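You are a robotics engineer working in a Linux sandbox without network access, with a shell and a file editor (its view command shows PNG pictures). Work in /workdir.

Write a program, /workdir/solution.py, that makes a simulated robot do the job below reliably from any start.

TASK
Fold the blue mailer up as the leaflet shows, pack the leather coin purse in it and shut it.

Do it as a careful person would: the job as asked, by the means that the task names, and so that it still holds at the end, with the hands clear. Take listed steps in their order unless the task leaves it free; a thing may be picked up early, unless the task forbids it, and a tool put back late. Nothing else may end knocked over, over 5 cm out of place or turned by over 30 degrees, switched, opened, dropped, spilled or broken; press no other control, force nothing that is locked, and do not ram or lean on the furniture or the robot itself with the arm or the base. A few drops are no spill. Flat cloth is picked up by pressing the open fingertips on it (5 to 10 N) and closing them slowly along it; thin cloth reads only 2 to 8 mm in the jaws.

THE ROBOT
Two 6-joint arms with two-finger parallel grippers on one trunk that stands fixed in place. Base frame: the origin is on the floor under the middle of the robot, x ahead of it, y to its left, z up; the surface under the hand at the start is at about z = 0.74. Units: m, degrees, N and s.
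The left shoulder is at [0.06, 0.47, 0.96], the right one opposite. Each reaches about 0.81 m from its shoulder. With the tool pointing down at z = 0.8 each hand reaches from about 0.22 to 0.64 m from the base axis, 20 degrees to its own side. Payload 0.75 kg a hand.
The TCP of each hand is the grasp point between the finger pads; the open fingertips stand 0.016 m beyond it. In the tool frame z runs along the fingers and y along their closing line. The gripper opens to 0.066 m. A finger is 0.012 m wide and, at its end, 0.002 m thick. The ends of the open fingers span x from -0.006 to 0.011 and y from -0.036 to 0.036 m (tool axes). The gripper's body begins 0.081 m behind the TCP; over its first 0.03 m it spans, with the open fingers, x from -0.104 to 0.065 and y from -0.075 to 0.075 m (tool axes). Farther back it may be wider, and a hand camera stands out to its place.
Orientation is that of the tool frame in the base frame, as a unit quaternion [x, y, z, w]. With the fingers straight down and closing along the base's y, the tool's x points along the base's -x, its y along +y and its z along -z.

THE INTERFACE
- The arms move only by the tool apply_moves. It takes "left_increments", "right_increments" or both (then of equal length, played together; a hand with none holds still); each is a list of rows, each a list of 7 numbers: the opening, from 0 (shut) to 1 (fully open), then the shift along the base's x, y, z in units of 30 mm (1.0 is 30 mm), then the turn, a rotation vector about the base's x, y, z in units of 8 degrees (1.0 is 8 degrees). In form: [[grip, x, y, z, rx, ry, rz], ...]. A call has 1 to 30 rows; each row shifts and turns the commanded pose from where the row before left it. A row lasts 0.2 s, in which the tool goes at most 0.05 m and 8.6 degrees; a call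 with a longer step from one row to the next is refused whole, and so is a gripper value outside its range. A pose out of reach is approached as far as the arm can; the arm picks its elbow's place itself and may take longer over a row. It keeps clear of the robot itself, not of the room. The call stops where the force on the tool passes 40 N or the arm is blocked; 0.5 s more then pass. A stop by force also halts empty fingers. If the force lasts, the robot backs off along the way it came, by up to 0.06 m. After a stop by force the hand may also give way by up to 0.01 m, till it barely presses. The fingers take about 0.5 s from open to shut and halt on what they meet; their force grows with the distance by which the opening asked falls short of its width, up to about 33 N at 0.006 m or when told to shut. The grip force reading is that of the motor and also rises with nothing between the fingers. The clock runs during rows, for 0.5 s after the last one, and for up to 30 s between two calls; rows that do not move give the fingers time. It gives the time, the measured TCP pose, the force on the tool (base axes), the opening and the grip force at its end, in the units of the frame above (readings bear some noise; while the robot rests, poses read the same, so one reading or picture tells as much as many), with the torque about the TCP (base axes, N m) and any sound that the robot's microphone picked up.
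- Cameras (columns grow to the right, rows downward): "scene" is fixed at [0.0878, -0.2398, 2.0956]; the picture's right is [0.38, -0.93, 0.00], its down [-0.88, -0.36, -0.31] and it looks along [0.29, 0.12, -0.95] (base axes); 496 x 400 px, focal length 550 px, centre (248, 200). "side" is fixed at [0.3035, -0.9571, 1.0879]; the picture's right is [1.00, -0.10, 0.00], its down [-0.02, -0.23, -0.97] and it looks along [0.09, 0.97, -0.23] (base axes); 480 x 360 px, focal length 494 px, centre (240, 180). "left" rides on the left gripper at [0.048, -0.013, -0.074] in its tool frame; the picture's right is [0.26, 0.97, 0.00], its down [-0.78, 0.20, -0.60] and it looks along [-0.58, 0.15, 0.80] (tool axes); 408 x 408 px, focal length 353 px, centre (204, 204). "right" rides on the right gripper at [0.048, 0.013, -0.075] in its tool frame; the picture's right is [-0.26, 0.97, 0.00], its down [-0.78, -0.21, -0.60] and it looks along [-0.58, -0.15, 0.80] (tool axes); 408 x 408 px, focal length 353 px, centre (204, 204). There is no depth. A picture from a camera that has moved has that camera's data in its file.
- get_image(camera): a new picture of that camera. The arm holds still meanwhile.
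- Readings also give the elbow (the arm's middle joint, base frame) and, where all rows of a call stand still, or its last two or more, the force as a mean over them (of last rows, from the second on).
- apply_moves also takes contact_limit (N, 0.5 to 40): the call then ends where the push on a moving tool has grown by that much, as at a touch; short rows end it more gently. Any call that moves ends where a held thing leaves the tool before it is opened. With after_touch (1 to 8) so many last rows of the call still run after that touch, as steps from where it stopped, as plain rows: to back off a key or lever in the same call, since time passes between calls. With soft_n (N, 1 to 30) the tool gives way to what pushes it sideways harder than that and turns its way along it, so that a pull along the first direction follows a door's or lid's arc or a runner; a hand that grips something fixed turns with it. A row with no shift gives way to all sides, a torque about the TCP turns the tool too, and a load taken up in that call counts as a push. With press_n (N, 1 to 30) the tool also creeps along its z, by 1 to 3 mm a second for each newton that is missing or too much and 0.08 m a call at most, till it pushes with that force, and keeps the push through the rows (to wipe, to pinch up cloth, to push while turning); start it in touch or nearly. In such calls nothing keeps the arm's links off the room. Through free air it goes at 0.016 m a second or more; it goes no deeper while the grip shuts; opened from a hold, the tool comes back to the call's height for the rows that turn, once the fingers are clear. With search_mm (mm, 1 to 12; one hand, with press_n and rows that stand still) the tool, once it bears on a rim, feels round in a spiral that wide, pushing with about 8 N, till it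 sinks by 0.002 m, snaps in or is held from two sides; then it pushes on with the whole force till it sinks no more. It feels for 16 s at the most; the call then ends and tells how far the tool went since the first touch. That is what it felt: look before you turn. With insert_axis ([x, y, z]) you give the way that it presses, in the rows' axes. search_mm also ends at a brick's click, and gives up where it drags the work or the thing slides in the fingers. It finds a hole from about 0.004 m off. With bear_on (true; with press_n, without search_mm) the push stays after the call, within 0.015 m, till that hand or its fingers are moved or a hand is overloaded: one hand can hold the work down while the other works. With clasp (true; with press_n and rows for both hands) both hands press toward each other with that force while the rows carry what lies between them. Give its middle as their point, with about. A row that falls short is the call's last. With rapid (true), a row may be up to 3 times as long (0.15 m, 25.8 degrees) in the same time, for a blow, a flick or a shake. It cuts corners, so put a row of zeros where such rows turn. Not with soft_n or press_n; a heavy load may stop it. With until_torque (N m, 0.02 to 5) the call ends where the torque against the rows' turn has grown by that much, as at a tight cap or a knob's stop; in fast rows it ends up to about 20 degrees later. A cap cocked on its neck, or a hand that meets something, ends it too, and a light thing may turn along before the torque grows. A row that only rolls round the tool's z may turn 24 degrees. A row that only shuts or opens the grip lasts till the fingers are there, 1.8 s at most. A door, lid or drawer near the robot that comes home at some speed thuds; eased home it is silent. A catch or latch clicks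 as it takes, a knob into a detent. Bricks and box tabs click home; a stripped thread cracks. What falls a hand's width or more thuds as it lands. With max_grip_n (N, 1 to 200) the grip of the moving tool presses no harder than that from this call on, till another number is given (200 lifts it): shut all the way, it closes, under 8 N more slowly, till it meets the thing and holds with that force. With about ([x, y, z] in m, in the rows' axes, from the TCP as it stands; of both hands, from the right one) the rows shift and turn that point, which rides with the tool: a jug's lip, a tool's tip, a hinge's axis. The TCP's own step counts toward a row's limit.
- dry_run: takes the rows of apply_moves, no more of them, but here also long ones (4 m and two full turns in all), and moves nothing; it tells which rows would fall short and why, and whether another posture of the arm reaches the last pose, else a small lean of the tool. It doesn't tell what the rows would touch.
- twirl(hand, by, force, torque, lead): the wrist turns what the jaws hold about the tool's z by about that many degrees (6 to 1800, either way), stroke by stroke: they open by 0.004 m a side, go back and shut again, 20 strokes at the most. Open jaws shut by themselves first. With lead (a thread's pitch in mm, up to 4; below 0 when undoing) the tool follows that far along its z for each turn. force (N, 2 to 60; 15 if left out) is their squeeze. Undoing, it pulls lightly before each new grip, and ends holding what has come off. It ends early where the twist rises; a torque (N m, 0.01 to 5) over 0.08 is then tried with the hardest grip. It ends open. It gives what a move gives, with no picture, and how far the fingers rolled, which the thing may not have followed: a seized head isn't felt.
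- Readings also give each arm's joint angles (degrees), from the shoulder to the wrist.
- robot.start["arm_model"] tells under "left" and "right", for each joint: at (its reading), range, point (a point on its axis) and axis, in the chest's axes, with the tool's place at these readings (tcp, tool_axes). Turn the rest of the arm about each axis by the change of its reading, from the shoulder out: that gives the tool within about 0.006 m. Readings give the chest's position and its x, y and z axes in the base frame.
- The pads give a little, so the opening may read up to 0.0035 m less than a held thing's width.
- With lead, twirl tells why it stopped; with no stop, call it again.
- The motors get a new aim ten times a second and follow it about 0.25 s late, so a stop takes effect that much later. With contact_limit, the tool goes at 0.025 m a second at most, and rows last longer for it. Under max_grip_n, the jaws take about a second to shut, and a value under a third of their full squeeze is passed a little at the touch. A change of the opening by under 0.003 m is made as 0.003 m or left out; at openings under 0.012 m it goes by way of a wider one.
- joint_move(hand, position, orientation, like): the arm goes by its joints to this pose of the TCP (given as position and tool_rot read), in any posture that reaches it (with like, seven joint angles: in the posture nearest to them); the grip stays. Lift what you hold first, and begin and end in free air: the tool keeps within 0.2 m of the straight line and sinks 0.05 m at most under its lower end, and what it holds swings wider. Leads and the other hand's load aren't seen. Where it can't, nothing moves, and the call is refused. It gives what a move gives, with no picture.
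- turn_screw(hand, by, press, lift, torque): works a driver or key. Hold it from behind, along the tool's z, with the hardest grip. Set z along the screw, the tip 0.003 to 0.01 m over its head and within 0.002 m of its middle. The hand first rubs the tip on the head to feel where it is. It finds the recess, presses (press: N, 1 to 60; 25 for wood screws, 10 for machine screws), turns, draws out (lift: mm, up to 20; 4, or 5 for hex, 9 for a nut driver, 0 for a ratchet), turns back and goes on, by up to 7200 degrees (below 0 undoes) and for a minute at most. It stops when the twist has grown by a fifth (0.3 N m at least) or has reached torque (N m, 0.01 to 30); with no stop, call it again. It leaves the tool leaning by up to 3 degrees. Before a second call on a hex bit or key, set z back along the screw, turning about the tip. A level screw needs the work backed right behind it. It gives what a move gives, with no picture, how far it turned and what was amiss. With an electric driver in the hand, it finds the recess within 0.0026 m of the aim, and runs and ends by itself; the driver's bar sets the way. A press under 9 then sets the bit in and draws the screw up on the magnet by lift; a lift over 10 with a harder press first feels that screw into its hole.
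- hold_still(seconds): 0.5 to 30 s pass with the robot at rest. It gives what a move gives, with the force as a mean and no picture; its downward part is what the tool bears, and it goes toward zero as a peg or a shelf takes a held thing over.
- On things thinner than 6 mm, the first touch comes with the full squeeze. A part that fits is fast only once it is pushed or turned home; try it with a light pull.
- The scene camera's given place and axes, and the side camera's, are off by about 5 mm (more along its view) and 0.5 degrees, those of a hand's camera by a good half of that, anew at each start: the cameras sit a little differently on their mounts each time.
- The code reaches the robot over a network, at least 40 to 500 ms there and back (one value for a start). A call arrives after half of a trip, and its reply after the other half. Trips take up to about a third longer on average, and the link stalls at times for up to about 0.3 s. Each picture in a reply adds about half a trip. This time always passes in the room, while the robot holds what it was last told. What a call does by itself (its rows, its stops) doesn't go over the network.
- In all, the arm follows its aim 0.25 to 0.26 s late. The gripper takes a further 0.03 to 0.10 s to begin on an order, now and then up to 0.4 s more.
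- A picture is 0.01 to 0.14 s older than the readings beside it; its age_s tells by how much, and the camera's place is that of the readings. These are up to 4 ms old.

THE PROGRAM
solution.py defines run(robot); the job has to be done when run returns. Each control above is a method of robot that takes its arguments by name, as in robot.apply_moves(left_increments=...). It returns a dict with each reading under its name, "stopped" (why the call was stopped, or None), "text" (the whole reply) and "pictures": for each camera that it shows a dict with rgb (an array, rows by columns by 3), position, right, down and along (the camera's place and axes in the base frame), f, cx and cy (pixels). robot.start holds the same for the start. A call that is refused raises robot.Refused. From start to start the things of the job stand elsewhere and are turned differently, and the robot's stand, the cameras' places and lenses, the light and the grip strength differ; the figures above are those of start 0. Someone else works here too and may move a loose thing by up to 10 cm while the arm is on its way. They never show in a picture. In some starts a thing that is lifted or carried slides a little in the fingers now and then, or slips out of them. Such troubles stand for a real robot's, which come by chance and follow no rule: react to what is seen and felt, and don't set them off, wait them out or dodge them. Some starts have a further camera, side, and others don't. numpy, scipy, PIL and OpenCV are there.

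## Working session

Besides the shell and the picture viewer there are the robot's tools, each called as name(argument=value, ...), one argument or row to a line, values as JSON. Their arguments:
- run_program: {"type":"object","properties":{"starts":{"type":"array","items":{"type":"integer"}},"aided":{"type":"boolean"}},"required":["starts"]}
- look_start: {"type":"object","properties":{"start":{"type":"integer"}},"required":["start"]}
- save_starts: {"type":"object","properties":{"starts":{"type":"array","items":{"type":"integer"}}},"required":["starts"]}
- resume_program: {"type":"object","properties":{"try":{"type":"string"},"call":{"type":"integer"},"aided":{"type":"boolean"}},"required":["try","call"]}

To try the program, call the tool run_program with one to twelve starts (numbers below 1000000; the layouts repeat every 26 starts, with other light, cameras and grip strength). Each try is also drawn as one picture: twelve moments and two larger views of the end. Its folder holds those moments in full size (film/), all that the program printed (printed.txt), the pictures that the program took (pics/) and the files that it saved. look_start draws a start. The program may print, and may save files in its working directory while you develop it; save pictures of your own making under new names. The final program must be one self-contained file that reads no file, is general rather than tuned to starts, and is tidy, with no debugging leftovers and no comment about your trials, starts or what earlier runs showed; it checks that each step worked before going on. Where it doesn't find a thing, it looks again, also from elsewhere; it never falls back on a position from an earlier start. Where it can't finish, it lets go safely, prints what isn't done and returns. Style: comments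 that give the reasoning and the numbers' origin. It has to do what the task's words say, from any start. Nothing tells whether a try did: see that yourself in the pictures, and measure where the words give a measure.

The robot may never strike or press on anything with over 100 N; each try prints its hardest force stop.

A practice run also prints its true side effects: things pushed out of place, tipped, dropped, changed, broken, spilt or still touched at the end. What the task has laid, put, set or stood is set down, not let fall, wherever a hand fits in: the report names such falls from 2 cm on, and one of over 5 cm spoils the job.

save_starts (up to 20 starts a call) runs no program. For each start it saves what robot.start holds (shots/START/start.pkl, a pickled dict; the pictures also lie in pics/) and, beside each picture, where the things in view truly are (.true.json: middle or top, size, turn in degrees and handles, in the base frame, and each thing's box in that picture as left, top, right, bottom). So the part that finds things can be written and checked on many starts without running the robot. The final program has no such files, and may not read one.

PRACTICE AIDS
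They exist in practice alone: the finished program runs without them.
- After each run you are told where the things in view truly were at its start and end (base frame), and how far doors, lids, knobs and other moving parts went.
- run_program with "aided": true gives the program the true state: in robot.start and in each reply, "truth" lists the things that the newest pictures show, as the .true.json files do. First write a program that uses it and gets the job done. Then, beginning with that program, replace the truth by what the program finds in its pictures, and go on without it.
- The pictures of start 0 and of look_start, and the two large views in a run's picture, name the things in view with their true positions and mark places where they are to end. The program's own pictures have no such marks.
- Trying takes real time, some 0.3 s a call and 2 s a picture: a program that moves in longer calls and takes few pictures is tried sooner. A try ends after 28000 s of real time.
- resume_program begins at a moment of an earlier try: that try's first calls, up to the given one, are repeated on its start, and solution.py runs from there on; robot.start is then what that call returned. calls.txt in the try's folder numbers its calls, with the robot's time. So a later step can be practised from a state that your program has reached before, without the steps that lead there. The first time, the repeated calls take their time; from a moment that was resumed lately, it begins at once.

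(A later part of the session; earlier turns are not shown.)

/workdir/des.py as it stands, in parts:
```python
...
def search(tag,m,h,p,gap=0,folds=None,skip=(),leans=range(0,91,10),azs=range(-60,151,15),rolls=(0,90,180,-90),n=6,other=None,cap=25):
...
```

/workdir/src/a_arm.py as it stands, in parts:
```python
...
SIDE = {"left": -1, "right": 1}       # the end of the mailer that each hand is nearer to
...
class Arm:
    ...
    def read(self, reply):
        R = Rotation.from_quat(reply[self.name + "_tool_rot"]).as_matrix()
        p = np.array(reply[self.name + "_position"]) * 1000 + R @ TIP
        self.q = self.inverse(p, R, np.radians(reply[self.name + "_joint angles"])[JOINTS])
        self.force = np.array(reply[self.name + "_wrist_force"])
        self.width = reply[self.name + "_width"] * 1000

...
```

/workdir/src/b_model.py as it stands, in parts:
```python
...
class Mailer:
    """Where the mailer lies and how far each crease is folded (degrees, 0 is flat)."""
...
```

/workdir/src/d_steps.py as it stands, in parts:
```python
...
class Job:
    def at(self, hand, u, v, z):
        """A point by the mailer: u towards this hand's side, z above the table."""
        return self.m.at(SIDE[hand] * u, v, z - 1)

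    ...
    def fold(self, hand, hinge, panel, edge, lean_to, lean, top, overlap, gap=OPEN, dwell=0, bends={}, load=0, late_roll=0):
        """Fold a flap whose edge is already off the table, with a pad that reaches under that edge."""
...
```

```bash
cd /workdir && cat src/d_steps.py
```

```text
# ---------------------------------------------------------------- the job
OTHER = {"left": "right", "right": "left"}


def leaning(yaw, hand, lean, towards=0.0, roll=0.0):
    """The hand leans from upright towards its own side (0) or the robot (90). Unrolled, its camera is
    on the low side; rolled by 90 it faces the robot and the fingers close along the lean."""
    s = SIDE[hand]
    d = np.array([s * cosd(towards), -sind(towards), 0])
    R = axes(-sind(lean) * d - cosd(lean) * UP, cosd(lean) * d - sind(lean) * UP)
    return turn(UP * np.radians(yaw)) @ R @ turn(UP * np.radians(s * roll))


class Job:
    def at(self, hand, u, v, z):
        """A point by the mailer: u towards this hand's side, z above the table."""
        return self.m.at(SIDE[hand] * u, v, z - 1)

    def tilt(self, hand, lean, towards=0.0, roll=0.0):
        return leaning(self.m.yaw, hand, lean, towards, roll)

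    def obstacles(self, hand):
        other = self.arm[OTHER[hand]]
        return np.vstack([self.m.cloud(), hand_cloud(*other.goal(), other.gap)])

    def plan(self, hand, p, R, gap):
        """The shortest of some ways to a pose on which the hand keeps clear of everything."""
        arm, cloud = self.arm[hand], self.obstacles(hand)
        q0, q1 = arm.aim + arm.offset, arm.solve(p, R)
        p0, R0 = arm.goal()
        outward = self.m.frame()[0][:, 0] * SIDE[hand]
        def escapes(q, tip, R):
            shifts = (-50 * R[:, 2], 60 * UP, -100 * R[:, 2], 130 * UP, 90 * outward + 40 * UP, 150 * outward + 80 * UP)
            return [(0, q)] + [(np.linalg.norm(d), arm.placed(q, tip + d)) for d in shifts]
        def leg(a, b, width):
            poses = arm.route(a, b) if a is not b else []
            return [(*pose, width) for pose in poses]
        def room(stops, at_end):
            """Near its ends a way may be as tight as those ends are."""
            return min((clearance(cloud, *stop) - min(10, *(c + 0.15 * np.linalg.norm(stop[0] - tip) - 1 for tip, c in at_end))
                        for stop in stops), default=0)
        at_end = [(p0, clearance(cloud, p0, R0, arm.gap)), (p, clearance(cloud, p, R, gap))]
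        outs = [(cost, q, leg(q0, q, arm.gap)) for cost, q in escapes(q0, p0, R0)]
        ins = [(cost, q, leg(q, q1, gap)) for cost, q in escapes(q1, p, R)]
        outs, ins = ([way for way in ways if room(way[2], at_end) >= 0] for ways in (outs, ins))
        best = (-np.inf, None)
        for out, into in sorted(((a, b) for a in outs for b in ins), key=lambda pair: pair[0][0] + pair[1][0]):
            middle = leg(out[1], into[1], gap)
            best = max(best, (room(middle, at_end), out[2] + middle + into[2]), key=lambda way: way[0])
            if best[0] >= 0:
                break
        if best[0] < -6:
            raise Failed(f"no free way for the {hand} hand")
        return best[1]

    def go(self, **goals):
        self.rig.move(step=40, **{hand: self.plan(hand, *goal) for hand, goal in goals.items()})

    def home(self, *hands):
        self.go(**{h: (np.array([370.0, -SIDE[h] * 250, TABLE + 150]), leaning(-90, h, 8), OPEN) for h in hands or HANDS})

    def rise(self, hand, *by):
        arm = self.arm[hand]
        arm.push = np.zeros(3)
        p = arm.goal()[0]
        self.rig.move(**{hand: [(p + self.m.frame()[0] @ (SIDE[hand] * u, v, z),) for u, v, z in by]})

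    def hold(self, hand, u, v, R, force=24):
        """Pin the card to the table with the shut fingertips."""
        self.go(**{hand: (self.at(hand, u, v, 20), R, 0)})
        self.rig.move(step=4, **{hand: [(self.at(hand, u, v, 1),)]})
        self.arm[hand].push = -force * UP
        self.rig.move(**{hand: [self.arm[hand].goal()]})
        self.note("hold", hand)

    def slide(self, x, y, yaw, u, v):
        """Drag the blank with a fingertip of each hand on it."""
        start = np.array([self.m.x, self.m.y, self.m.yaw])
        R = {h: self.tilt(h, 8, 0, 90) for h in HANDS}
        self.go(**{h: (self.at(h, u, v, 70), R[h], 0) for h in HANDS})
        self.rig.move(**{h: [(self.at(h, u, v, 12),)] for h in HANDS})
        self.rig.move(step=3, **{h: [(self.at(h, u, v, 1),)] for h in HANDS})
        stops = {h: [] for h in HANDS}
        for t in np.linspace(0, 1, 6):
            m = Mailer(*(start + t * ((x, y, yaw) - start)))
            for h in HANDS:
                stops[h].append((m.at(SIDE[h] * u, v, 0), leaning(m.yaw, h, 8, 0, 90)))
        for h in HANDS:
            self.arm[h].push = -7 * UP + 3.5 * unit(stops[h][-1][0] - stops[h][0][0])
        self.rig.move(step=10, **stops)
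        for h in HANDS:
            self.note("slid", h)
            self.arm[h].push = np.zeros(3)
        self.rig.move(**{h: [self.arm[h].goal(), (self.arm[h].goal()[0] + 60 * UP,)] for h in HANDS})

    def park_purse(self):
        (x, y), yaw = self.find_purse()
        yaw = (yaw + 90 + 90) % 180 - 90 - 90
        R = axes(-UP, (cosd(yaw), sind(yaw), 0))
        rig = self.rig
        self.go(right=(np.array([x, y, TABLE + 70]), R, OPEN))
        rig.move(step=10, right=[((x, y, TABLE + 9),)])
        rig.move(wait=5, right=[((x, y, TABLE + 9), R, 44)])
        self.note("purse", "right")
        R = axes(-UP, (0, -1, 0))
        rig.move(right=[((x, y, TABLE + 15),), ((500, -340, TABLE + 15), R), ((500, -340, TABLE + 9),)])
        rig.move(wait=2, right=[((500, -340, TABLE + 9), R, OPEN)])
        rig.move(right=[((500, -340, TABLE + 70),)])

    def peel(self, hand, hinge, panel, edge, inward, lean_to, lean, top, bends={}):
        """Raise a flap that lies flat, by friction: a pad is pressed against its edge and takes it up."""
        rig, arm, m = self.rig, self.arm[hand], self.m
        flat_inward = unit((*inward, 0))
        inward = m.frame()[0] @ flat_inward
        R, corner = self.scoop(inward, lean_to, lean, 5, OPEN)
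        outside = m.at(*edge, -1, panel) - 5 * inward - corner
        self.go(**{hand: (outside + 25 * UP, R, OPEN)})
        rig.move(step=8, **{hand: [(outside + 8 * UP,)]})
        rig.move(step=3, **{hand: [(outside - 3 * UP,)]})
        sink = (arm.pose()[0] - outside)[2] * UP
        def stop(angle, off=0.0):
            folds = {hinge: angle, **{name: m.fold[name] + min(angle, most) for name, most in bends.items()}}
            radial = m.frame(panel, folds)[0] @ flat_inward
            return m.at(*edge, -1, panel, folds) + (1.6 - off) * radial + sink - corner, R, OPEN, (0 if off else 5) * radial
        rig.move(step=3, **{hand: [(stop(0)[0], R, OPEN, 5 * inward - down * UP) for down in (10, 10, 8, 6, 4)]})
        self.note("engaged", hand)
        rig.move(step=5, **{hand: [stop(a) for a in [0.5, 1, 2, *np.arange(3, top + 1, 1.5)]]})
        self.note("peeled", hand)
        rig.move(**{hand: [stop(0.6 * top), stop(0.4 * top, 8)]})
        self.rise(hand, (0, 0, 25))

    def scoop(self, inward, lean_to, lean, roll, gap):
        """A hand whose outer pad faces inward, tipped up by roll, and where that pad's lowest corner is."""
        along = np.cross(inward, UP)
        R = turn(np.radians(roll) * along)
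        along = along * np.sign(along @ self.m.frame()[0] @ (*lean_to, 0))
        R = R @ axes(-sind(lean) * along - cosd(lean) * UP, along)
        return R, 5 * R[:, 0] + (-gap / 2 if gap else 2) * R[:, 1] * np.sign(R[:, 1] @ inward)

    def fold(self, hand, hinge, panel, edge, lean_to, lean, top, overlap, gap=OPEN, dwell=0, bends={}, load=0, late_roll=0):
        """Fold a flap whose edge is already off the table, with a pad that reaches under that edge."""
        rig, m = self.rig, self.m
        rest = m.fold[hinge]
        inward = -m.frame()[0] @ (*PANELS[hinge][2], 0)
        overlap = min(overlap, m.at(*edge, -1, panel)[2] - TABLE - 1)
        def stop(angle, off=0.0):
            folds = {hinge: angle, **{name: m.fold[name] + np.clip(angle - rest, 0, most) for name, most in bends.items()}}
            frame = m.frame(panel, folds)[0]
            slope = sum(folds.values())
            roll = np.interp(slope, (50, 80), (20, late_roll))
            R, corner = self.scoop(inward, lean_to, lean, roll, gap)
            down = max(slope, 90 - roll + (0 if gap else np.degrees(np.arctan(0.47 / cosd(lean)))))
            tip = m.at(*edge, -1, panel, folds) + overlap * (cosd(down) * inward - sind(down) * UP)
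            push = 0 if off else load * np.clip((angle - rest) / 12, 0, 1)
            return tip + (0.7 - off) * inward - corner, R, gap, push * unit(frame[:, 2] + 0.5 * cosd(min(slope, 90)) * inward)
        # One straight approach, 5 mm clear of the edge, lets no joint turn back just before the touch.
        under, R = stop(rest)[:2]
        beside = m.at(*edge, -1, panel) - 5 * inward - self.scoop(inward, lean_to, lean, 20, gap)[1]
        if not gap:
            under, beside = stop(rest, 6)[0], stop(rest, 6)[0] + overlap * UP
        self.go(**{hand: (beside + 15 * unit(beside - under), R, gap)})
        rig.move(step=5, **{hand: [(under,)]})
        self.note("under", hand)
        rig.move(step=12, **{hand: [stop(a) for a in np.arange(rest + 3, top, 4)] + [stop(top)]})
        self.note("folded", hand)
        if dwell:
            rig.robot.hold_still(seconds=dwell)
            self.note("folded", hand)
        back = max(rest, 0.62 * (top - 13))
        rig.move(**{hand: [stop(a, 1) for a in np.linspace(top - 5, back, 5)] + [stop(back, 5)]})
        p, R = self.arm[hand].goal()
        rig.move(**{hand: [(p - (overlap + 25) * R[:, 2],)]})

    def on_lid(self, folds=None, gap=0, back=0.0):
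        """The left hand's pinch on the lid, across the left wing."""
        frame = self.m.frame("lid", folds)[0]
        R = axes(frame @ (sind(65), -cosd(65), 0), frame[:, 0])
        return self.m.at(-66, 158, 0, "lid", folds) - back * R[:, 2], R, gap

    def pinch_lid(self):
        self.go(left=self.on_lid(gap=40, back=70))
        self.rig.move(wait=1, left=[self.on_lid(gap=40)])
        self.rig.move(wait=4, left=[self.on_lid()])
        self.note("pinched", "left")

    def back_wall(self):
        self.hold("right", -40, -20, self.tilt("right", 42))
        for attempt in range(5):
            if self.m.at(-80, 191, -1, "left wing")[2] < TABLE + 7:
                self.peel("left", "back", "left wing", (-88, 188.9), (0.315, -0.949), (-1, 0), 30, 24, {"lid": 13})
            else:
                self.fold("left", "back", "left wing", (-83, 191.5), (-1, 0), 40, 70, 12, dwell=3, bends={"lid": 16})
            self.look()
            self.note("rest")
            if self.m.fold["back"] + self.m.fold["lid"] > 25:
                break
        self.rise("right", (0, 0, 30))
        self.look()
        self.hold("right", 119, -8, self.tilt("right", 46))
        self.look()
        self.fold("left", "back", "left wing", (-72, 191.5), (-1, 0), 40, 142, 26, gap=0, dwell=20, bends={"lid": 12}, late_roll=20)
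        self.rise("right", (0, 0, 20))
        self.home()

    def crease_front(self):
        """Pin the front wall and tip the rest of the box up by the lid: the wall's edge then stays off the table."""
        rig = self.rig
        self.hold("right", 18, -76, self.tilt("right", 42, 0, -90))
        self.look()
        self.pinch_lid()
        lid = self.m.fold["lid"]
        if lid > 4:
            rig.move(wait=8, left=[self.on_lid({"lid": -0.7 * lid - 14})])
            self.note("straight", "left")
            self.m.fold["lid"] = 0
            rig.move(left=[self.on_lid()])
        p, R, _ = self.on_lid()
        pivot, axis = self.m.at(0, -51.2, 0), self.m.frame()[0][:, 0]
        def stop(angle):
            tip = turn(np.radians(angle) * axis)
            return pivot + tip @ (p - pivot), tip @ R
        rig.move(step=10, wait=10, left=[stop(a) for a in np.linspace(4, 40, 10)])
        self.note("tipped", "left")
        rig.move(step=10, left=[stop(a) for a in np.linspace(35, 18, 4)])
        self.rise("right", (0, 0, 25), (60, 0, 20))
        rig.move(step=10, left=[stop(a) for a in np.linspace(15, 0, 4)])
        rig.move(wait=3, left=[self.on_lid(gap=40)])
        rig.move(left=[self.on_lid(gap=40, back=70)])
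        self.look()
        self.note("creased")

    def front_wall(self):
        self.hold("right", 20, -11, self.tilt("right", 42, 0, -90))
        self.look()
        self.fold("left", "front", "front", (-38, -98.6), (-1, 0), 15, 76, 9, gap=40, dwell=3, load=4, late_roll=12)
        self.rise("right", (0, 0, 20))
        self.look()
        self.note("rest")
        self.hold("right", 115, 5, self.tilt("right", 44))
        self.look()
        self.fold("left", "front", "front", (-30, -98.6), (-1, 0), 15, 140, 9, gap=0, dwell=20, load=4, late_roll=15)
        self.rise("right", (0, 0, 20))
        self.home()

    def ear(self, hand, wall, top=150):
        """One finger sweeps the ear round, low down, so that the wall hardly leans. From square on the
        other finger backs the wall up and the jaws squeeze the ear towards it."""
        m, rig, s, panel = self.m, self.rig, SIDE[hand], f"{hand} {wall} ear"
        behind = 1 if wall == "back" else -1
        B = m.frame()[0]
        def stop(angle, off=0.0):
            radius, z, lean = (np.interp(angle, (70, 150), ends) for ends in ((27, 20), (10, 24), (50, 62)))
            folds = {panel: angle, wall: np.interp(angle, (60, 95), (m.fold[wall], 90))}
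            pad = m.at(s * (84.2 + radius), behind * (50.2 + z), -1 - off, panel, folds) + 3 * s * sind(min(angle, 90)) * B[:, 0]
            gap = 44 if angle < 88 else max(12, 2.2 + radius * sind(angle))
            return pad + behind * gap / 2 * B[:, 1], self.tilt(hand, lean), gap
        rest = m.fold[panel]
        first, R, gap = stop(rest, 18 * cosd(min(rest, 60)))
        self.go(**{hand: (first - 25 * R[:, 2], R, gap)})
        rig.move(step=8, **{hand: [(first,)] + [stop(a) for a in np.arange(rest, 86, 10)]})
        self.note("swept", hand)
        rig.move(step=8, wait=1, **{hand: [stop(a) for a in (90, 90, 105, 120, 135, top)]})
        self.note("squeezed", hand)
        rig.robot.hold_still(seconds=10)
        self.note("squeezed", hand)
        rig.move(**{hand: [stop(a) for a in (135, 120, 105, 90, 87)] + [stop(85, 12)]})
        p, R = self.arm[hand].goal()
        rig.move(**{hand: [(p - 30 * R[:, 2],)]})
        self.note("rest")

    def ears(self, hand):
        other = OTHER[hand]
        self.hold(other, 20, -20, self.tilt(other, 32))
        for wall in ("front", "back"):
            self.look()
            self.ear(hand, wall)
        self.rise(other, (0, 0, 20))
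        self.home()
```

```bash
cd /workdir && cat src/dev.py src/dev2.py e20.py go.sh o.sh dry.py des.py t1.py
```

```text
# ---------------- development only
import pickle, os, sys
np.set_printoptions(suppress=True, linewidth=200, precision=1)
RESUME = None
def short(n):
    n = n.replace('blue mailer ', '').replace('lid wing', 'wing').replace('wall top', 'top').replace(' wall', '').replace(' flap', '')
    return {'blue mailer': 'base', 'leather coin purse': 'purse'}.get(n, n)
def load_log(name):
    L = []
    with open(f'/workdir/runs/{name}/log.pkl', 'rb') as f:
        while True:
            try: L.append(pickle.load(f))
            except EOFError: return L
class Spy:
    def __init__(s, robot):
        s.robot = robot; s.start = robot.start; s.Refused = robot.Refused; s.n = 0; s.ex = None; s.truth = {}; s.fresh = []
        s.out = open('out.txt', 'w'); s.f = open('log.pkl', 'wb'); s.state = None
        if RESUME:
            s.state = pickle.load(open(f'/workdir/runs/{RESUME[0]}/state{RESUME[1]}.pkl', 'rb')); s.n = RESUME[1]
            s.start = s.state['start']; s.truth = s.state['truth']
        pickle.dump(s.start, s.f); s.see(robot.start)
    def see(s, r):
        for t in r.get('truth', []): s.truth[short(t['name'])] = t
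        if 'truth' in r: s.fresh = [short(t['name']) for t in r['truth']]
    def __getattr__(s, name):
        def f(**kw):
            try: r = getattr(s.robot, name)(**kw)
            except s.robot.Refused as e: r = dict(refused=str(e))
            s.n += 1
            if 'rig' in s.__dict__: r['arms'] = {h: (a.aim.copy(), a.way.copy(), a.push.copy(), a.lead()) for h, a in s.rig.arm.items()}
            pickle.dump((s.n, name, kw, r), s.f); s.f.flush()
            if 'refused' in r: s.say('REFUSED', name, r['refused'][:200]); raise s.robot.Refused(r['refused'])
            s.see(r)
            if name != 'get_image':
                ex = [l for l in r['text'].split('\n') if l and not l.startswith(('left_', 'right_', 'time_s', 'chest', 'stops so far', 'every row')) and 'joints allow a turn' not in l]
                if ex and ex != s.ex: s.say('TEXT', str(ex)[:200])
                s.ex = ex
            return r
        return f
    def say(s, *a): print(s.n, *a, file=s.out, flush=True)
    def angles(s):
        ab = lambda n: ''.join(w[0] for w in n.split()).upper() if ' ' in n else n
        return ' '.join(f"{ab(n)}={t['now']:.0f}{'' if n in s.fresh else '?'}" for n, t in sorted(s.truth.items()) if 'now' in t and abs(t['now']) >= 2)
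    def mailer(s, old=None):
        b = s.truth['base']; m = Mailer(b['centre'][0] * 1000, b['centre'][1] * 1000, b['yaw'])
        if old and 'base' not in s.fresh: m.x, m.y, m.yaw = old.x, old.y, old.yaw
        for n in m.fold:
            if n in s.truth: m.fold[n] = s.truth[n]['now']
        N = [n for n in m.fold if n in s.fresh]
        def chain(n): return [] if n == 'base' else chain(PANELS[n][0]) + [n]
        H = sorted({a for n in N for a in chain(n) if a not in s.fresh})
        x0 = np.array([m.x, m.y, m.yaw] + [m.fold[n] for n in H], float)
        def res(x):
            m.x, m.y, m.yaw = x[:3]; m.fold.update(zip(H, x[3:])); r = list(0.01 * (x - x0))
            for n in N:
                u, v = PANELS[n][1]; v = v or {'front ear': -74.9, 'back ear': 74.9, 'wing': 148.5}.get(n.split(' ', 1)[-1], 0)
                r += list(m.at(u, v, 0, n) - np.array(s.truth[n]['pivot']) * 1000)
            return np.array(r)
        if len(N) >= 4 and not b.get('tilt', 0) > 3:
            x = x0.copy()
            for _ in range(6):
                r = res(x); x = x - np.linalg.lstsq(np.array([(res(x + e * .01) - r) / .01 for e in np.eye(len(x))]).T, r, rcond=None)[0]
            res(x)
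            for n in H:
                if n in s.truth: s.truth[n] = dict(s.truth[n], now=m.fold[n])
        return m
class X(Job):
    """aided job"""
    def __init__(s, robot):
        s.sp = Spy(robot); s.rig = Rig(s.sp); s.sp.rig = s.rig; s.m = None; s.arm = s.rig.arm
        s.arm['left'].offset = np.radians([0.38, -0.23, 0.09, -0.71, -0.19, -1.85]); s.arm['right'].offset = np.radians([-0.79, 0.86, -1.64, 1.99, 1.82, -0.34])
        if s.sp.state:
            for h in HANDS: s.arm[h].__dict__.update(s.sp.state['arm'][h])
            s.m = s.sp.state['m']; m = Mailer(0, 0, 0); m.__dict__.update(s.m); s.m = m
        else:
            for h in HANDS: s.rig.jump(h, *s.arm[h].pose())
        s.look()
    def look(s, *a, **k):
        s.m = s.sp.mailer(s.m)
    def mark(s, tag, pics=('scene',)):
        for c in pics: s.rig.picture(c)
        s.look(); s.sp.say('=====', tag, s.sp.angles(), 'box %.1f %.1f %.1f' % (s.m.x, s.m.y, s.m.yaw))
        pickle.dump(dict(start=s.sp.start, truth=s.sp.truth, arm={h: s.arm[h].__dict__ for h in HANDS}, m=s.m.__dict__), open(f'state{s.sp.n}.pkl', 'wb'))
    def note(s, tag, h=None):
        m = s.sp.mailer(s.m); txt = ''
        if h:
            a = s.arm[h]; B = s.m.frame()[0]
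            txt = f"{h[0]} at {B.T @ (a.pose()[0] - s.m.at(0, 0, -1))} err {B.T @ (a.pose()[0] - a.goal()[0])} F {np.round(B.T @ a.force)} w{a.width:.0f}"
        s.sp.say(tag, txt, s.sp.angles(), '| %.0f %.0f %.1f' % (m.x, m.y, m.yaw), s.sp.truth['base'].get('tilt') or '')
    def find_purse(s):
        t = s.sp.truth['purse']; return np.array(t['centre'][:2]) * 1000, t['yaw']

def run(robot):
    j = X(robot)
    try: steps(j)
    except Failed as e:
        j.sp.say('FAILED', e); j.rig.picture('scene'); j.rig.picture('side')
RESUME=('028_start20',17)
def steps(j):
    j.rig.picture('scene')
    j.back_wall();j.mark('back',('scene','side'))
    j.slide(400,0,-90,155,-15);j.home();j.mark('slid')
    j.crease_front();j.mark('creased')
    j.front_wall();j.mark('front',('scene','side'))
    j.ears('left');j.mark('ears left',('scene','side'))
    j.ears('right');j.mark('ears right',('scene','side'))
cat src/a_arm.py src/b_model.py src/d_steps.py src/dev.py src/dev2.py $1 > solution.py
cat $(ls -d /workdir/runs/* | tail -1)/out.txt
"""design-time dry run: executes Job steps on a fake rig and reports clearances along the paths"""
exec(open('des.py').read());exec(open('src/d_steps.py').read())
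class FakeRobot:
    start=ST
    def hold_still(s,**k): pass
class FakeRig(Rig):
    def __init__(s,job): super().__init__(FakeRobot());s.job=job;s.log=[]
    def move(s,step=20.,wait=0,limit=None,**stops):
        paths={h:s.path(h,v,step) for h,v in stops.items()}
        for k in range(max(map(len,paths.values()))):
            for h,p in paths.items():
                a=s.arm[h];t=p[min(k,len(p)-1)];a.row(*t);a.q=a.aim.copy()
            s.log.append({h:(*s.arm[h].goal(),s.arm[h].gap,np.degrees(s.arm[h].aim),h in paths) for h in HANDS})
        return True
class D(Job):
    def __init__(s,m): s.m=m;s.rig=FakeRig(s);s.arm=s.rig.arm;s.home();s.rig.log=[];s.script=[];s.bent={}
    def look(s,*a,**k):
        if s.script: s.m.fold.update(s.script.pop(0))
    def note(s,tag,h=None):
        L=s.rig.log;s.rig.log=[]
        if not L: return
        hhm=min(hh(*r['left'][:3],*r['right'][:3]) for r in L[::2]+L[-1:]);txt=f"{tag:9s} hh{hhm:.0f}"
        for h in HANDS:
            M=[r[h] for r in L if r[h][4]]
            if M:
                Q=np.array([r[3] for r in M]);w=max(np.linalg.norm(r[0]-200*r[1][:,2]-ARM[h].points[1]) for r in M)
                txt+=f" | {h[0]} q4 {Q[:,3].min():.0f}..{Q[:,3].max():.0f} q5 {Q[:,4].min():.0f}..{Q[:,4].max():.0f} q6 {Q[:,5].min():.0f}..{Q[:,5].max():.0f} w{w:.0f}"
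        print(txt)
        f=s.bent.get(tag);f=f.pop(0) if f else None
        for h in HANDS:
            c=clear(cloud(s.m,f),*L[-1][h][:3]);seen=set();c=[x for x in c if (x[2],x[1][0]) not in seen and not seen.add((x[2],x[1][0])) and x[0]<12]
            if c: print('      ',h[0],' '.join(f"{k}/{pn}:{d:.0f}" for d,k,pn,y in c[:5]))
"""design-time clearance and reach"""
import pickle
exec(open('src/a_arm.py').read());exec(open('src/b_model.py').read())
from scipy.spatial import ConvexHull
np.set_printoptions(suppress=True,linewidth=200,precision=0)
ST=pickle.load(open('shots/20/start.pkl','rb'))
ARM={h:Arm(ST,h) for h in HANDS}
def box_(x0,x1,y0,y1,z0,z1): return np.array([(x,y,z) for x in(x0,x1) for y in(y0,y1) for z in(z0,z1)],float)
def parts(gap,hand='left'):
    P={};g=gap/2
    for s in(1,-1):
        P['f+' if s>0 else 'f-']=np.array([(0,g,16),(10,g,16),(0,g+2,16),(10,g+2,16),(-28,g+5,-50),(20,g+4,-29),(-28,g+33,-50),(20,g+23,-29),(-25,g+5,-70),(20,g+5,-70),(-25,g+42,-70),(20,g+42,-70)],float)*(1,s,1)
    P['rail']=box_(-30,25,-75,75,-111,-70);P['d405']=box_(-104,-25,-23,23,-135,-81);P['cam']=box_(25,65,-28,28,-111,-66);P['body']=box_(-45,45,-35,35,-200,-111)
    return {k:v-TIP for k,v in P.items()}
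_E={}
def eqs(gap):
    gap=round(gap)
    if gap not in _E: _E[gap]={k:(ConvexHull(v).equations,v) for k,v in parts(gap).items()}
    return _E[gap]
def grid(poly,d=3):
    poly=np.array(poly,'f4');lo,hi=poly.min(0),poly.max(0)
    G=[(u,v) for u in np.arange(lo[0],hi[0],2*d) for v in np.arange(lo[1],hi[1],2*d) if cv2.pointPolygonTest(poly,(float(u),float(v)),False)>0]
    for a,b in zip(poly,np.roll(poly,-1,0)): G+=list(np.linspace(a,b,int(np.linalg.norm(b-a)/1.5)+2))
    return np.c_[np.array(G),np.zeros(len(G))]
GRID={n:grid(p[3]) for n,p in PANELS.items()}
def cloud(m,folds=None):
    o={}
    for n in PANELS:
        R,t=m.frame(n,folds);o[n]=GRID[n]@R.T+t
    return o
def clear(C,p,R,gap,skip=()):
    """[(clearance, part, panel, point in tool frame from tip)]"""
    out=[]
    for n,X in C.items():
        if n in skip: continue
        Y=(X-p)@R
        for k,(E,V) in eqs(gap).items():
            d=(Y@E[:,:3].T+E[:,3]).max(1);i=d.argmin();out.append((d[i]-1,k,n,Y[i]))
    for k,(E,V) in eqs(gap).items():
        W=V@R.T+p
        if k[0]=='f': W=W[4:]
        out.append((W[:,2].min()-TABLE,k,'table',0))
        if k[0]!='f': out.append((np.maximum(W[:,0]-180,W[:,2]-960).min(),k,'plate',0))
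    return sorted(out,key=lambda o:o[0])
def joints(h,p,R):
    a=ARM[h];w=p-200*R[:,2];sh=a.points[1];az=np.arctan2(w[1]-sh[1],w[0]-sh[0])
    q0=np.radians(ST[h+'_joint angles'])[JOINTS];p0,R0=a.forward(q0);q=q0
    for x in glide((p0,R0,0,0),(p,R,0,0),40,15): q=a.inverse(x[0],x[1],q)
    return np.degrees(q),np.linalg.norm(w-sh),np.linalg.norm(a.forward(q)[0]-p)
def rep(tag,m,h,p,R,gap=0,folds=None,skip=(),n=3):
    c=clear(cloud(m,folds),p,R,gap,skip);q,w,e=joints(h,p,R)
    seen=set();c=[x for x in c if (x[2],x[1][0]) not in seen and not seen.add((x[2],x[1][0]))]
    print(tag,'q',q[3:],'w%.0f'%w,'MISS' if e>1 else '',' '.join(f"{k}/{pn}:{d:.0f}"+(f"@{-y[2]:.0f}" if d<3 and pn not in('table','plate') else '') for d,k,pn,y in c[:n]))
def hh(p1,R1,g1,p2,R2,g2):
    best=1e9
    for (pa,Ra,ga,pb,Rb,gb) in((p1,R1,g1,p2,R2,g2),(p2,R2,g2,p1,R1,g1)):
        for k,(E,V) in eqs(ga).items():
            V=np.vstack([V]+[(V[:,None]*t+V[None]*(1-t)).reshape(-1,3) for t in(.25,.5)])
            Y=(V@Ra.T+pa-pb)@Rb
            for k2,(E2,V2) in eqs(gb).items(): best=min(best,(Y@E2[:,:3].T+E2[:,3]).max(1).min())
    return best
def tilt(m,s,lean,az,roll=0):
    """hand leans by lean towards azimuth az (0 own side, 90 robot); roll 0: camera on the low side"""
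    d=np.array([s*cosd(az),-sind(az),0]);z=-sind(lean)*d-cosd(lean)*UP;x=cosd(lean)*d-sind(lean)*UP
    return m.frame()[0]@axes(z,x)@turn([0,0,np.radians(s*roll)])
def search(tag,m,h,p,gap=0,folds=None,skip=(),leans=range(0,91,10),azs=range(-60,151,15),rolls=(0,90,180,-90),n=6,other=None,cap=25):
    s=SIDE[h];C=cloud(m,folds);C={k:v[::2] for k,v in C.items()};out=[]
    for l in leans:
        for az in azs:
            for r in rolls:
                R=tilt(m,s,l,az,r);c=clear(C,p,R,gap,skip);out.append((min(cap,c[0][0]),l,az,r,c[0][1:3]))
    out.sort(key=lambda o:-o[0]);k=0;print(tag)
    for d,l,az,r,w in out:
        R=tilt(m,s,l,az,r);q,wd,e=joints(h,p,R)
        if e>1 or wd>585 or abs(q[4])<18: continue
        o=hh(p,R,gap,*other) if other else 99
        if o<5: continue
        print('   ',l,az,r,'clear %.0f'%d,w,'q',q[3:],'w%.0f'%wd,'hh%.0f'%o if other else '');k+=1
        if k>=n:break
exec(open('dry.py').read())
j=D(Mailer(395,0,-90));j.m.fold.update(back=79,front=84);j.script=[{},{'left front ear':90}]
j.bent={'swept':[{'left front ear':80,'front':88},{'left back ear':80,'back':85}],'squeezed':[{'left front ear':150,'front':90},{'left back ear':150,'back':90}]}
j.ears('left');j.m.fold['left back ear']=90;j.note('end');j.script=[{},{'right front ear':90}];j.bent={}
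j.ears('right')
```

View /workdir/start0/pics/000_scene.png

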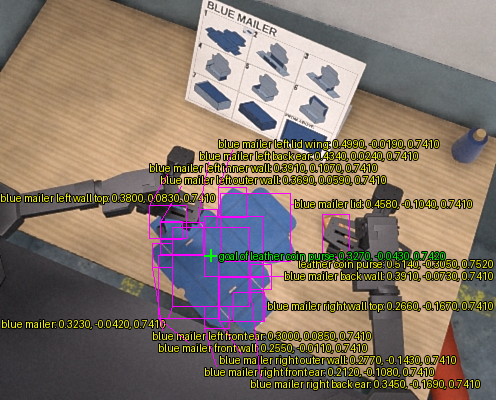

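```bash
cd /workdir && ls runs | tail -8 && ls runs/039_start20 runs/039_start20/pics | head -60 && cat runs/039_start20/out.txt | cut -c1-220 && ls v | tail -30
```

```text
032_start20
033_start20
034_start20
035_start20
036_start20
037_start20
038_start20
039_start20
runs/039_start20:
calls.txt
film
film.png
log.pkl
out.txt
pics
printed.txt
solution.py
state125.pkl
state144.pkl
state71.pkl
state78.pkl
state94.pkl

runs/039_start20/pics:
024_scene.json
024_scene.png
025_scene.json
025_scene.png
093_scene.json
093_scene.png
094_side.json
094_side.png
102_scene.json
102_scene.png
121_scene.json
121_scene.png
156_scene.json
156_scene.png
157_side.json
157_side.png
178_scene.json
178_scene.png
179_side.json
179_side.png
185_scene.json
185_scene.png
186_side.json
186_side.png
21 hold r at [-41.9 -19.5   3.6] err [-1.9  0.5  2.6] F [-3.  4. 25.] w0  | 351 11 -92.3 
25 engaged l at [-76.1 158.4   6.1] err [-3.   0.6 -0.1] F [ 3. 16. -5.] w66  | 351 11 -92.1 
26 peeled l at [-75.2 136.5  79.4] err [-2.1  0.1  0.3] F [ 6. 18. -3.] w66 back=22 LW=4 lid=14 | 351 11 -92.2 
28 rest  back=4 | 351 11 -92.2 
33 under l at [-80.8 164.2  22.7] err [-1.6  5.8  7. ] F [12. 28. -6.] w66 back=6 | 350 11 -92.2 
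34 folded l at [-79.9  41.8 135.9] err [-0.7 -0.9  1.2] F [ 7. 13. -3.] w66 back=4 | 350 11 -92.2 
35 folded l at [-79.9  41.8 135.9] err [-0.7 -0.9  1.2] F [ 7. 13. -3.] w66 back=4 | 350 11 -92.2 
37 rest  back=4 | 350 11 -92.2 
41 engaged l at [-74.5 162.1   5.4] err [-1.4  4.4  5.8] F [ 0. 13. 10.] w66 back=2 | 351 11 -92.2 
42 peeled l at [-73.3 138.1  74.1] err [-0.2  0.4  1.2] F [ 7. 18. -4.] w66 back=23 LW=3 lid=13 | 350 11 -92.2 
44 rest  back=6 | 350 11 -92.2 
49 under l at [-79.1 163.5  25.4] err [0.1 7.3 8.7] F [10. 27. -6.] w66 back=7 | 350 11 -92.2 
50 folded l at [-79.6  45.8 131.1] err [-0.5  4.6  1.8] F [ 8. 13. -3.] w66 back=72 lid=11 | 350 11 -92.2 
51 folded l at [-79.6  45.8 131.1] err [-0.5  4.6  1.8] F [ 8. 13. -3.] w66 back=73 lid=10 | 350 11 -92.0 
53 rest  back=35 | 350 11 -92.1 
57 hold r at [118.1  -3.9   4.9] err [-0.9  4.1  3.9] F [ 1. -2. 31.] w0 back=34 | 348 7 -91.9 
62 under l at [-69.4 178.4  63.9] err [-1.2  3.4  7.5] F [13. 29. -6.] w0 back=35 | 348 7 -91.9 
64 folded l at [-66.4 -41.7  65.4] err [1.8 2.  2.9] F [0. 3. 6.] w0 back=35? LBE=-4 lid=13 RBE=-4 | 348 7 -91.9 
65 folded l at [-66.4 -41.7  65.4] err [1.8 2.  2.9] F [0. 3. 6.] w0 back=35? LBE=-9 lid=12 RBE=-9 | 348 7 -91.9 
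71 ===== back back=84? box 347.0 5.7 -92.1
75 slid l at [-152.2   32.8    3.1] err [-1.6  0.2  2.1] F [ -5. -10.  16.] w0 back=81 | 395 1 -91.0 
75 slid r at [159.7  44.2   1.9] err [0.5 0.5 0.9] F [  7. -14.  13.] w0 back=81 | 395 1 -91.0 
78 ===== slid back=81? box 395.2 1.3 -90.9
83 hold r at [ 15.  -76.    2.3] err [-3.  -0.   1.3] F [ 2. -3. 22.] w0 back=81 | 396 3 -91.0 
87 pinched l at [-66.8  63.8 102.1] err [-0.8 -4.  -4.4] F [ -6. -11.   4.] w2 back=84 lid=-2 | 395 3 -91.0 
88 tipped l at [-67.  -22.3 158.7] err [-1.   5.5  0.3] F [  2.  10. -10.] w2 back=74 front=42 lid=4 | 361 3 -88.5 42
93 creased  back=79? front=19 | 392 3 -90.6 
94 ===== creased back=79? front=19 box 392.0 3.4 -90.6
97 hold r at [19.6 -7.6  2.1] err [-0.4  3.4  1.1] F [-6. -1. 22.] w0 back=79 front=19 | 393 4 -90.8 
103 under l at [-34.  -76.2  13.7] err [-0.8 -1.9 -1.2] F [-10.  -6.   4.] w40 back=79 front=19 | 393 4 -90.8 
104 folded l at [-32.4 -41.   44. ] err [0.7 0.8 0.3] F [-11. -13.   2.] w40 back=79 front=78 | 393 3 -90.8 
105 folded l at [-32.4 -41.   44. ] err [0.7 0.8 0.3] F [-11. -13.   2.] w40 back=79 front=80 | 393 3 -90.8 
108 rest  back=79 front=43 | 387 -3 -91.0 
112 hold r at [113.2   9.    4.6] err [-1.8  4.   3.6] F [ 3. -4. 31.] w0 back=78 front=43 | 389 -2 -90.7 
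117 under l at [-24.2 -88.7  28.1] err [0.9 0.4 3.9] F [-11.  -6.   4.] w0 back=78 front=43 | 389 -2 -90.7 
118 folded l at [-26.7 -22.   31.1] err [-1.5  2.   3.9] F [-11. -10.   7.] w0 back=78 front=138 RFE=-2 | 389 -2 -90.8 
119 folded l at [-26.7 -22.   31.1] err [-1.5  2.   3.9] F [-11. -10.   7.] w0 back=78 front=141 LFE=-7 RFE=-7 | 390 -2 -91.0 
125 ===== front back=78? front=84? box 387.8 -5.2 -91.7
128 hold r at [113.    0.5   4.8] err [-2.   0.5  3.8] F [ 4. -5. 30.] w0 back=78 front=84 | 389 -4 -91.6 
130 ear l at [-60.  -27.1  31.7] err [-1.4  1.7  3.5] F [-14.  -9.   2.] w0 back=78 front=104 LFE=9 | 406 -8 -98.6 
131 ear l at [-60.  -27.1  31.7] err [-1.4  1.7  3.5] F [-14.  -9.   2.] w0 back=78 front=104 LFE=9 | 406 -7 -98.6 
133 rest  back=78? front=84 LFE=10 | 406 -7 -98.6 
137 ear l at [-56.1  40.8  32.8] err [-0.3  3.   3.5] F [-13. -11.   3.] w0 back=70 front=84 LBE=150 LFE=10 | 406 -7 -98.8 
138 ear l at [-56.1  40.8  32.8] err [-0.3  3.   3.5] F [-13. -11.   3.] w0 back=70 front=84 LBE=152 LFE=10 | 406 -7 -98.8 
140 rest  back=70? front=84 LBE=90 LFE=10 | 406 -7 -98.8 
144 ===== ears left back=70? front=84? LBE=90 LFE=10 box 403.5 -10.5 -99.6
147 hold l at [-112.8    2.7    5.8] err [2.2 2.7 4.8] F [ 8.  6. 22.] w0 back=70 front=84 LBE=90 LFE=10 | 404 -11 -99.9 
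149 TEXT ['stopped in row 18 (right hand): the force on the tool passed its limit at 40 N (the readings are from after the stop); the commanded pose is now the measured one']
149 FAILED the move was stopped: stopped in row 18 (right hand): the force on the tool passed its limit at 40 N (the readings are from after the stop); the commanded pose is now the measured one
a.png
avg.png
b.png
c.png
d.png
```

```bash
cd /workdir && cat mont.py && python3 -c "
from PIL import Image
ims=[Image.open('runs/039_start20/pics/'+n).convert('RGB') for n in ('156_scene.png','157_side.png','178_scene.png','179_side.png')]
W=Image.new('RGB',(1000,800))
for i,im in enumerate(ims): W.paste(im,((i%2)*500,(i//2)*400))
W=W.resize((1500,1200),Image.LANCZOS);W.save('v/a.png')"
```

```text
import sys,cv2,numpy as np
def mont(files,out,cols=4,scale=1.0,labels=None):
    ims=[cv2.imread(f) if isinstance(f,str) else f for f in files]
    ims=[cv2.resize(i,None,fx=scale,fy=scale,interpolation=cv2.INTER_CUBIC if scale>1 else cv2.INTER_AREA) for i in ims if i is not None]
    h=max(i.shape[0] for i in ims);w=max(i.shape[1] for i in ims)
    rows=(len(ims)+cols-1)//cols
    M=np.zeros((rows*h,cols*w,3),np.uint8)
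    for k,i in enumerate(ims):
        r,c=divmod(k,cols);M[r*h:r*h+i.shape[0],c*w:c*w+i.shape[1]]=i
        if labels: cv2.putText(M,str(labels[k]),(c*w+4,r*h+16),0,0.5,(0,255,255),1)
    cv2.imwrite(out,M)
if __name__=='__main__':
    import os
    mont(sys.argv[4:],sys.argv[1],int(sys.argv[2]),float(sys.argv[3]),[os.path.basename(f)[:-4] for f in sys.argv[4:]])
```

View /workdir/v/a.png

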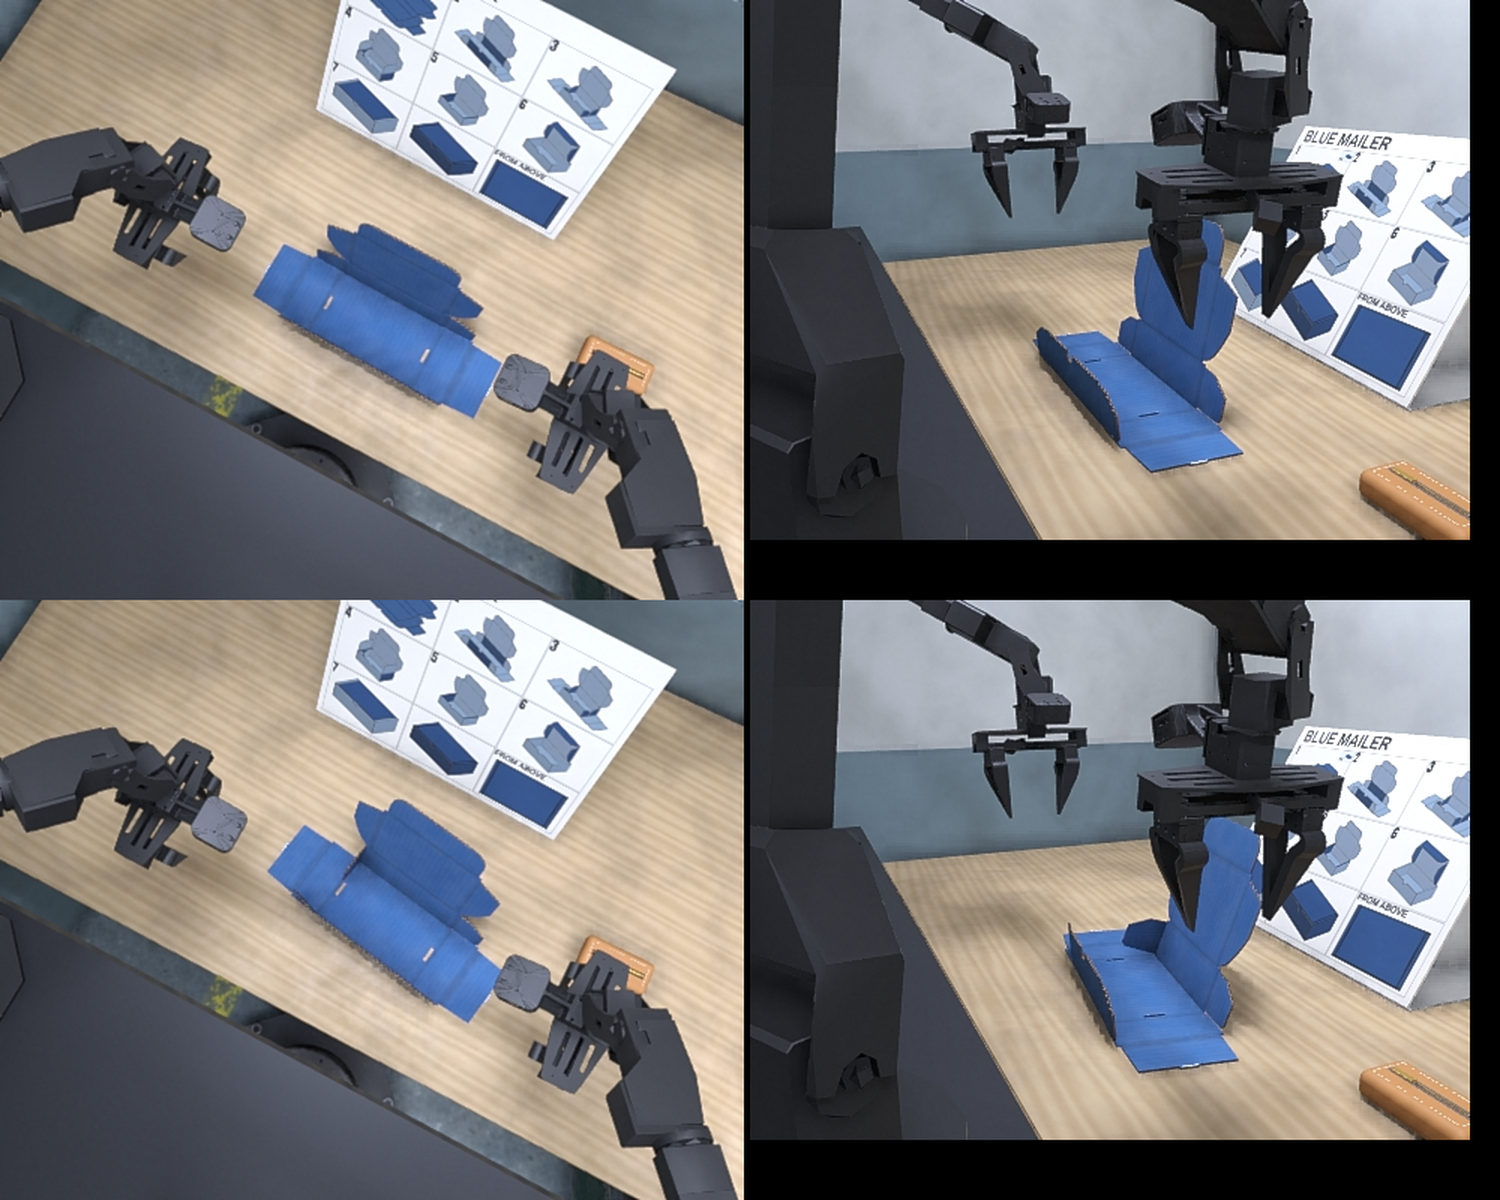

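```bash
cd /workdir && cat > t3.py <<'E'
exec(open('des.py').read())
exec(open('src/d_steps.py').read())
m=Mailer(395,0,-90);m.fold.update(back=90,front=90)
for h in ('right','left'):
  s=SIDE[h]
  for ears in (0,90):
    m.fold.update({f'{h} front ear':ears,f'{h} back ear':ears})
    for (u,v) in ((40,-10),(20,-10),(60,-5)):
        search(f'{h} ears{ears} u{u} v{v}',m,h,m.at(s*u,v,1),0,skip=('base',),leans=range(10,61,10),azs=(-15,0,15,30,45,60),n=3)
E
time python3 t3.py
```

```text
right ears0 u40 v-10
    10 0 -90 clear 0 ('cam', 'lid') q [   8.   48. -134.] w512 
    20 0 -90 clear 0 ('cam', 'lid') q [  22.   37. -148.] w487 
    30 0 -90 clear 0 ('cam', 'lid') q [ 45.  30. 188.] w465 
right ears0 u20 v-10
    10 0 -90 clear 0 ('cam', 'lid') q [   8.   51. -132.] w528 
    20 0 -90 clear 0 ('cam', 'lid') q [  21.   39. -145.] w502 
    30 0 -90 clear 0 ('cam', 'lid') q [ 42.  31. 193.] w480 
right ears0 u60 v-5
    40 15 90 clear 5 ('d405', 'right wing') q [ 92.  20. -28.] w417 
    10 60 180 clear 1 ('f-', 'front') q [ -6.  43. 207.] w495 
    10 45 -90 clear 1 ('rail', 'lid') q [ -2.  43. -82.] w492 
right ears90 u40 v-10
    10 0 -90 clear 0 ('cam', 'lid') q [   8.   48. -134.] w512 
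    10 30 -90 clear -0 ('f+', 'front') q [  2.  45. -98.] w505 
    10 15 -90 clear -1 ('cam', 'lid') q [   5.   46. -117.] w507 
right ears90 u20 v-10
    10 0 -90 clear 0 ('cam', 'lid') q [   8.   51. -132.] w528 
    20 0 -90 clear 0 ('cam', 'lid') q [  21.   39. -145.] w502 
    10 30 -90 clear -0 ('f+', 'front') q [  1.  48. -97.] w521 
right ears90 u60 v-5
    10 30 -90 clear -2 ('f+', 'right front ear') q [   2.   43. -100.] w492 
    10 60 -90 clear -3 ('f+', 'right front ear') q [ -6.  44. -63.] w495 
    10 45 -90 clear -3 ('f+', 'right front ear') q [ -2.  43. -82.] w492 
left ears0 u40 v-10
    10 0 -90 clear 0 ('cam', 'lid') q [   8.   48. -134.] w512 
    20 0 -90 clear 0 ('cam', 'lid') q [  22.   37. -148.] w487 
    30 0 -90 clear 0 ('cam', 'lid') q [  45.   30. -172.] w465 
left ears0 u20 v-10
    10 0 -90 clear 0 ('cam', 'lid') q [   8.   51. -132.] w528 
    20 0 -90 clear 0 ('cam', 'lid') q [  21.   39. -145.] w502 
    30 0 -90 clear 0 ('cam', 'lid') q [  42.   31. -167.] w480 
left ears0 u60 v-5
    40 15 90 clear 5 ('d405', 'left wing') q [ 92.  20. -28.] w417 
    10 45 -90 clear 1 ('f-', 'front') q [ -2.  43. -82.] w492 
    10 60 180 clear 0 ('f+', 'front') q [ -6.  43. 207.] w495 
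left ears90 u40 v-10
    10 0 -90 clear 0 ('cam', 'lid') q [   8.   48. -134.] w512 
    10 15 -90 clear -0 ('cam', 'lid') q [   5.   46. -117.] w507 
    10 30 -90 clear -0 ('f-', 'front') q [  2.  45. -98.] w505 
left ears90 u20 v-10
    10 0 -90 clear 0 ('cam', 'lid') q [   8.   51. -132.] w528 
    20 0 -90 clear 0 ('cam', 'lid') q [  21.   39. -145.] w502 
    10 30 -90 clear -1 ('f-', 'front') q [  1.  48. -97.] w521 
left ears90 u60 v-5
    10 30 -90 clear -2 ('f-', 'left front ear') q [   2.   43. -100.] w492 
    10 45 -90 clear -3 ('f-', 'left front ear') q [ -2.  43. -82.] w492 
    10 60 -90 clear -4 ('rail', 'lid') q [ -6.  45. -63.] w495 
real	0m6.439s
user	0m5.883s
sys	0m0.194s
```

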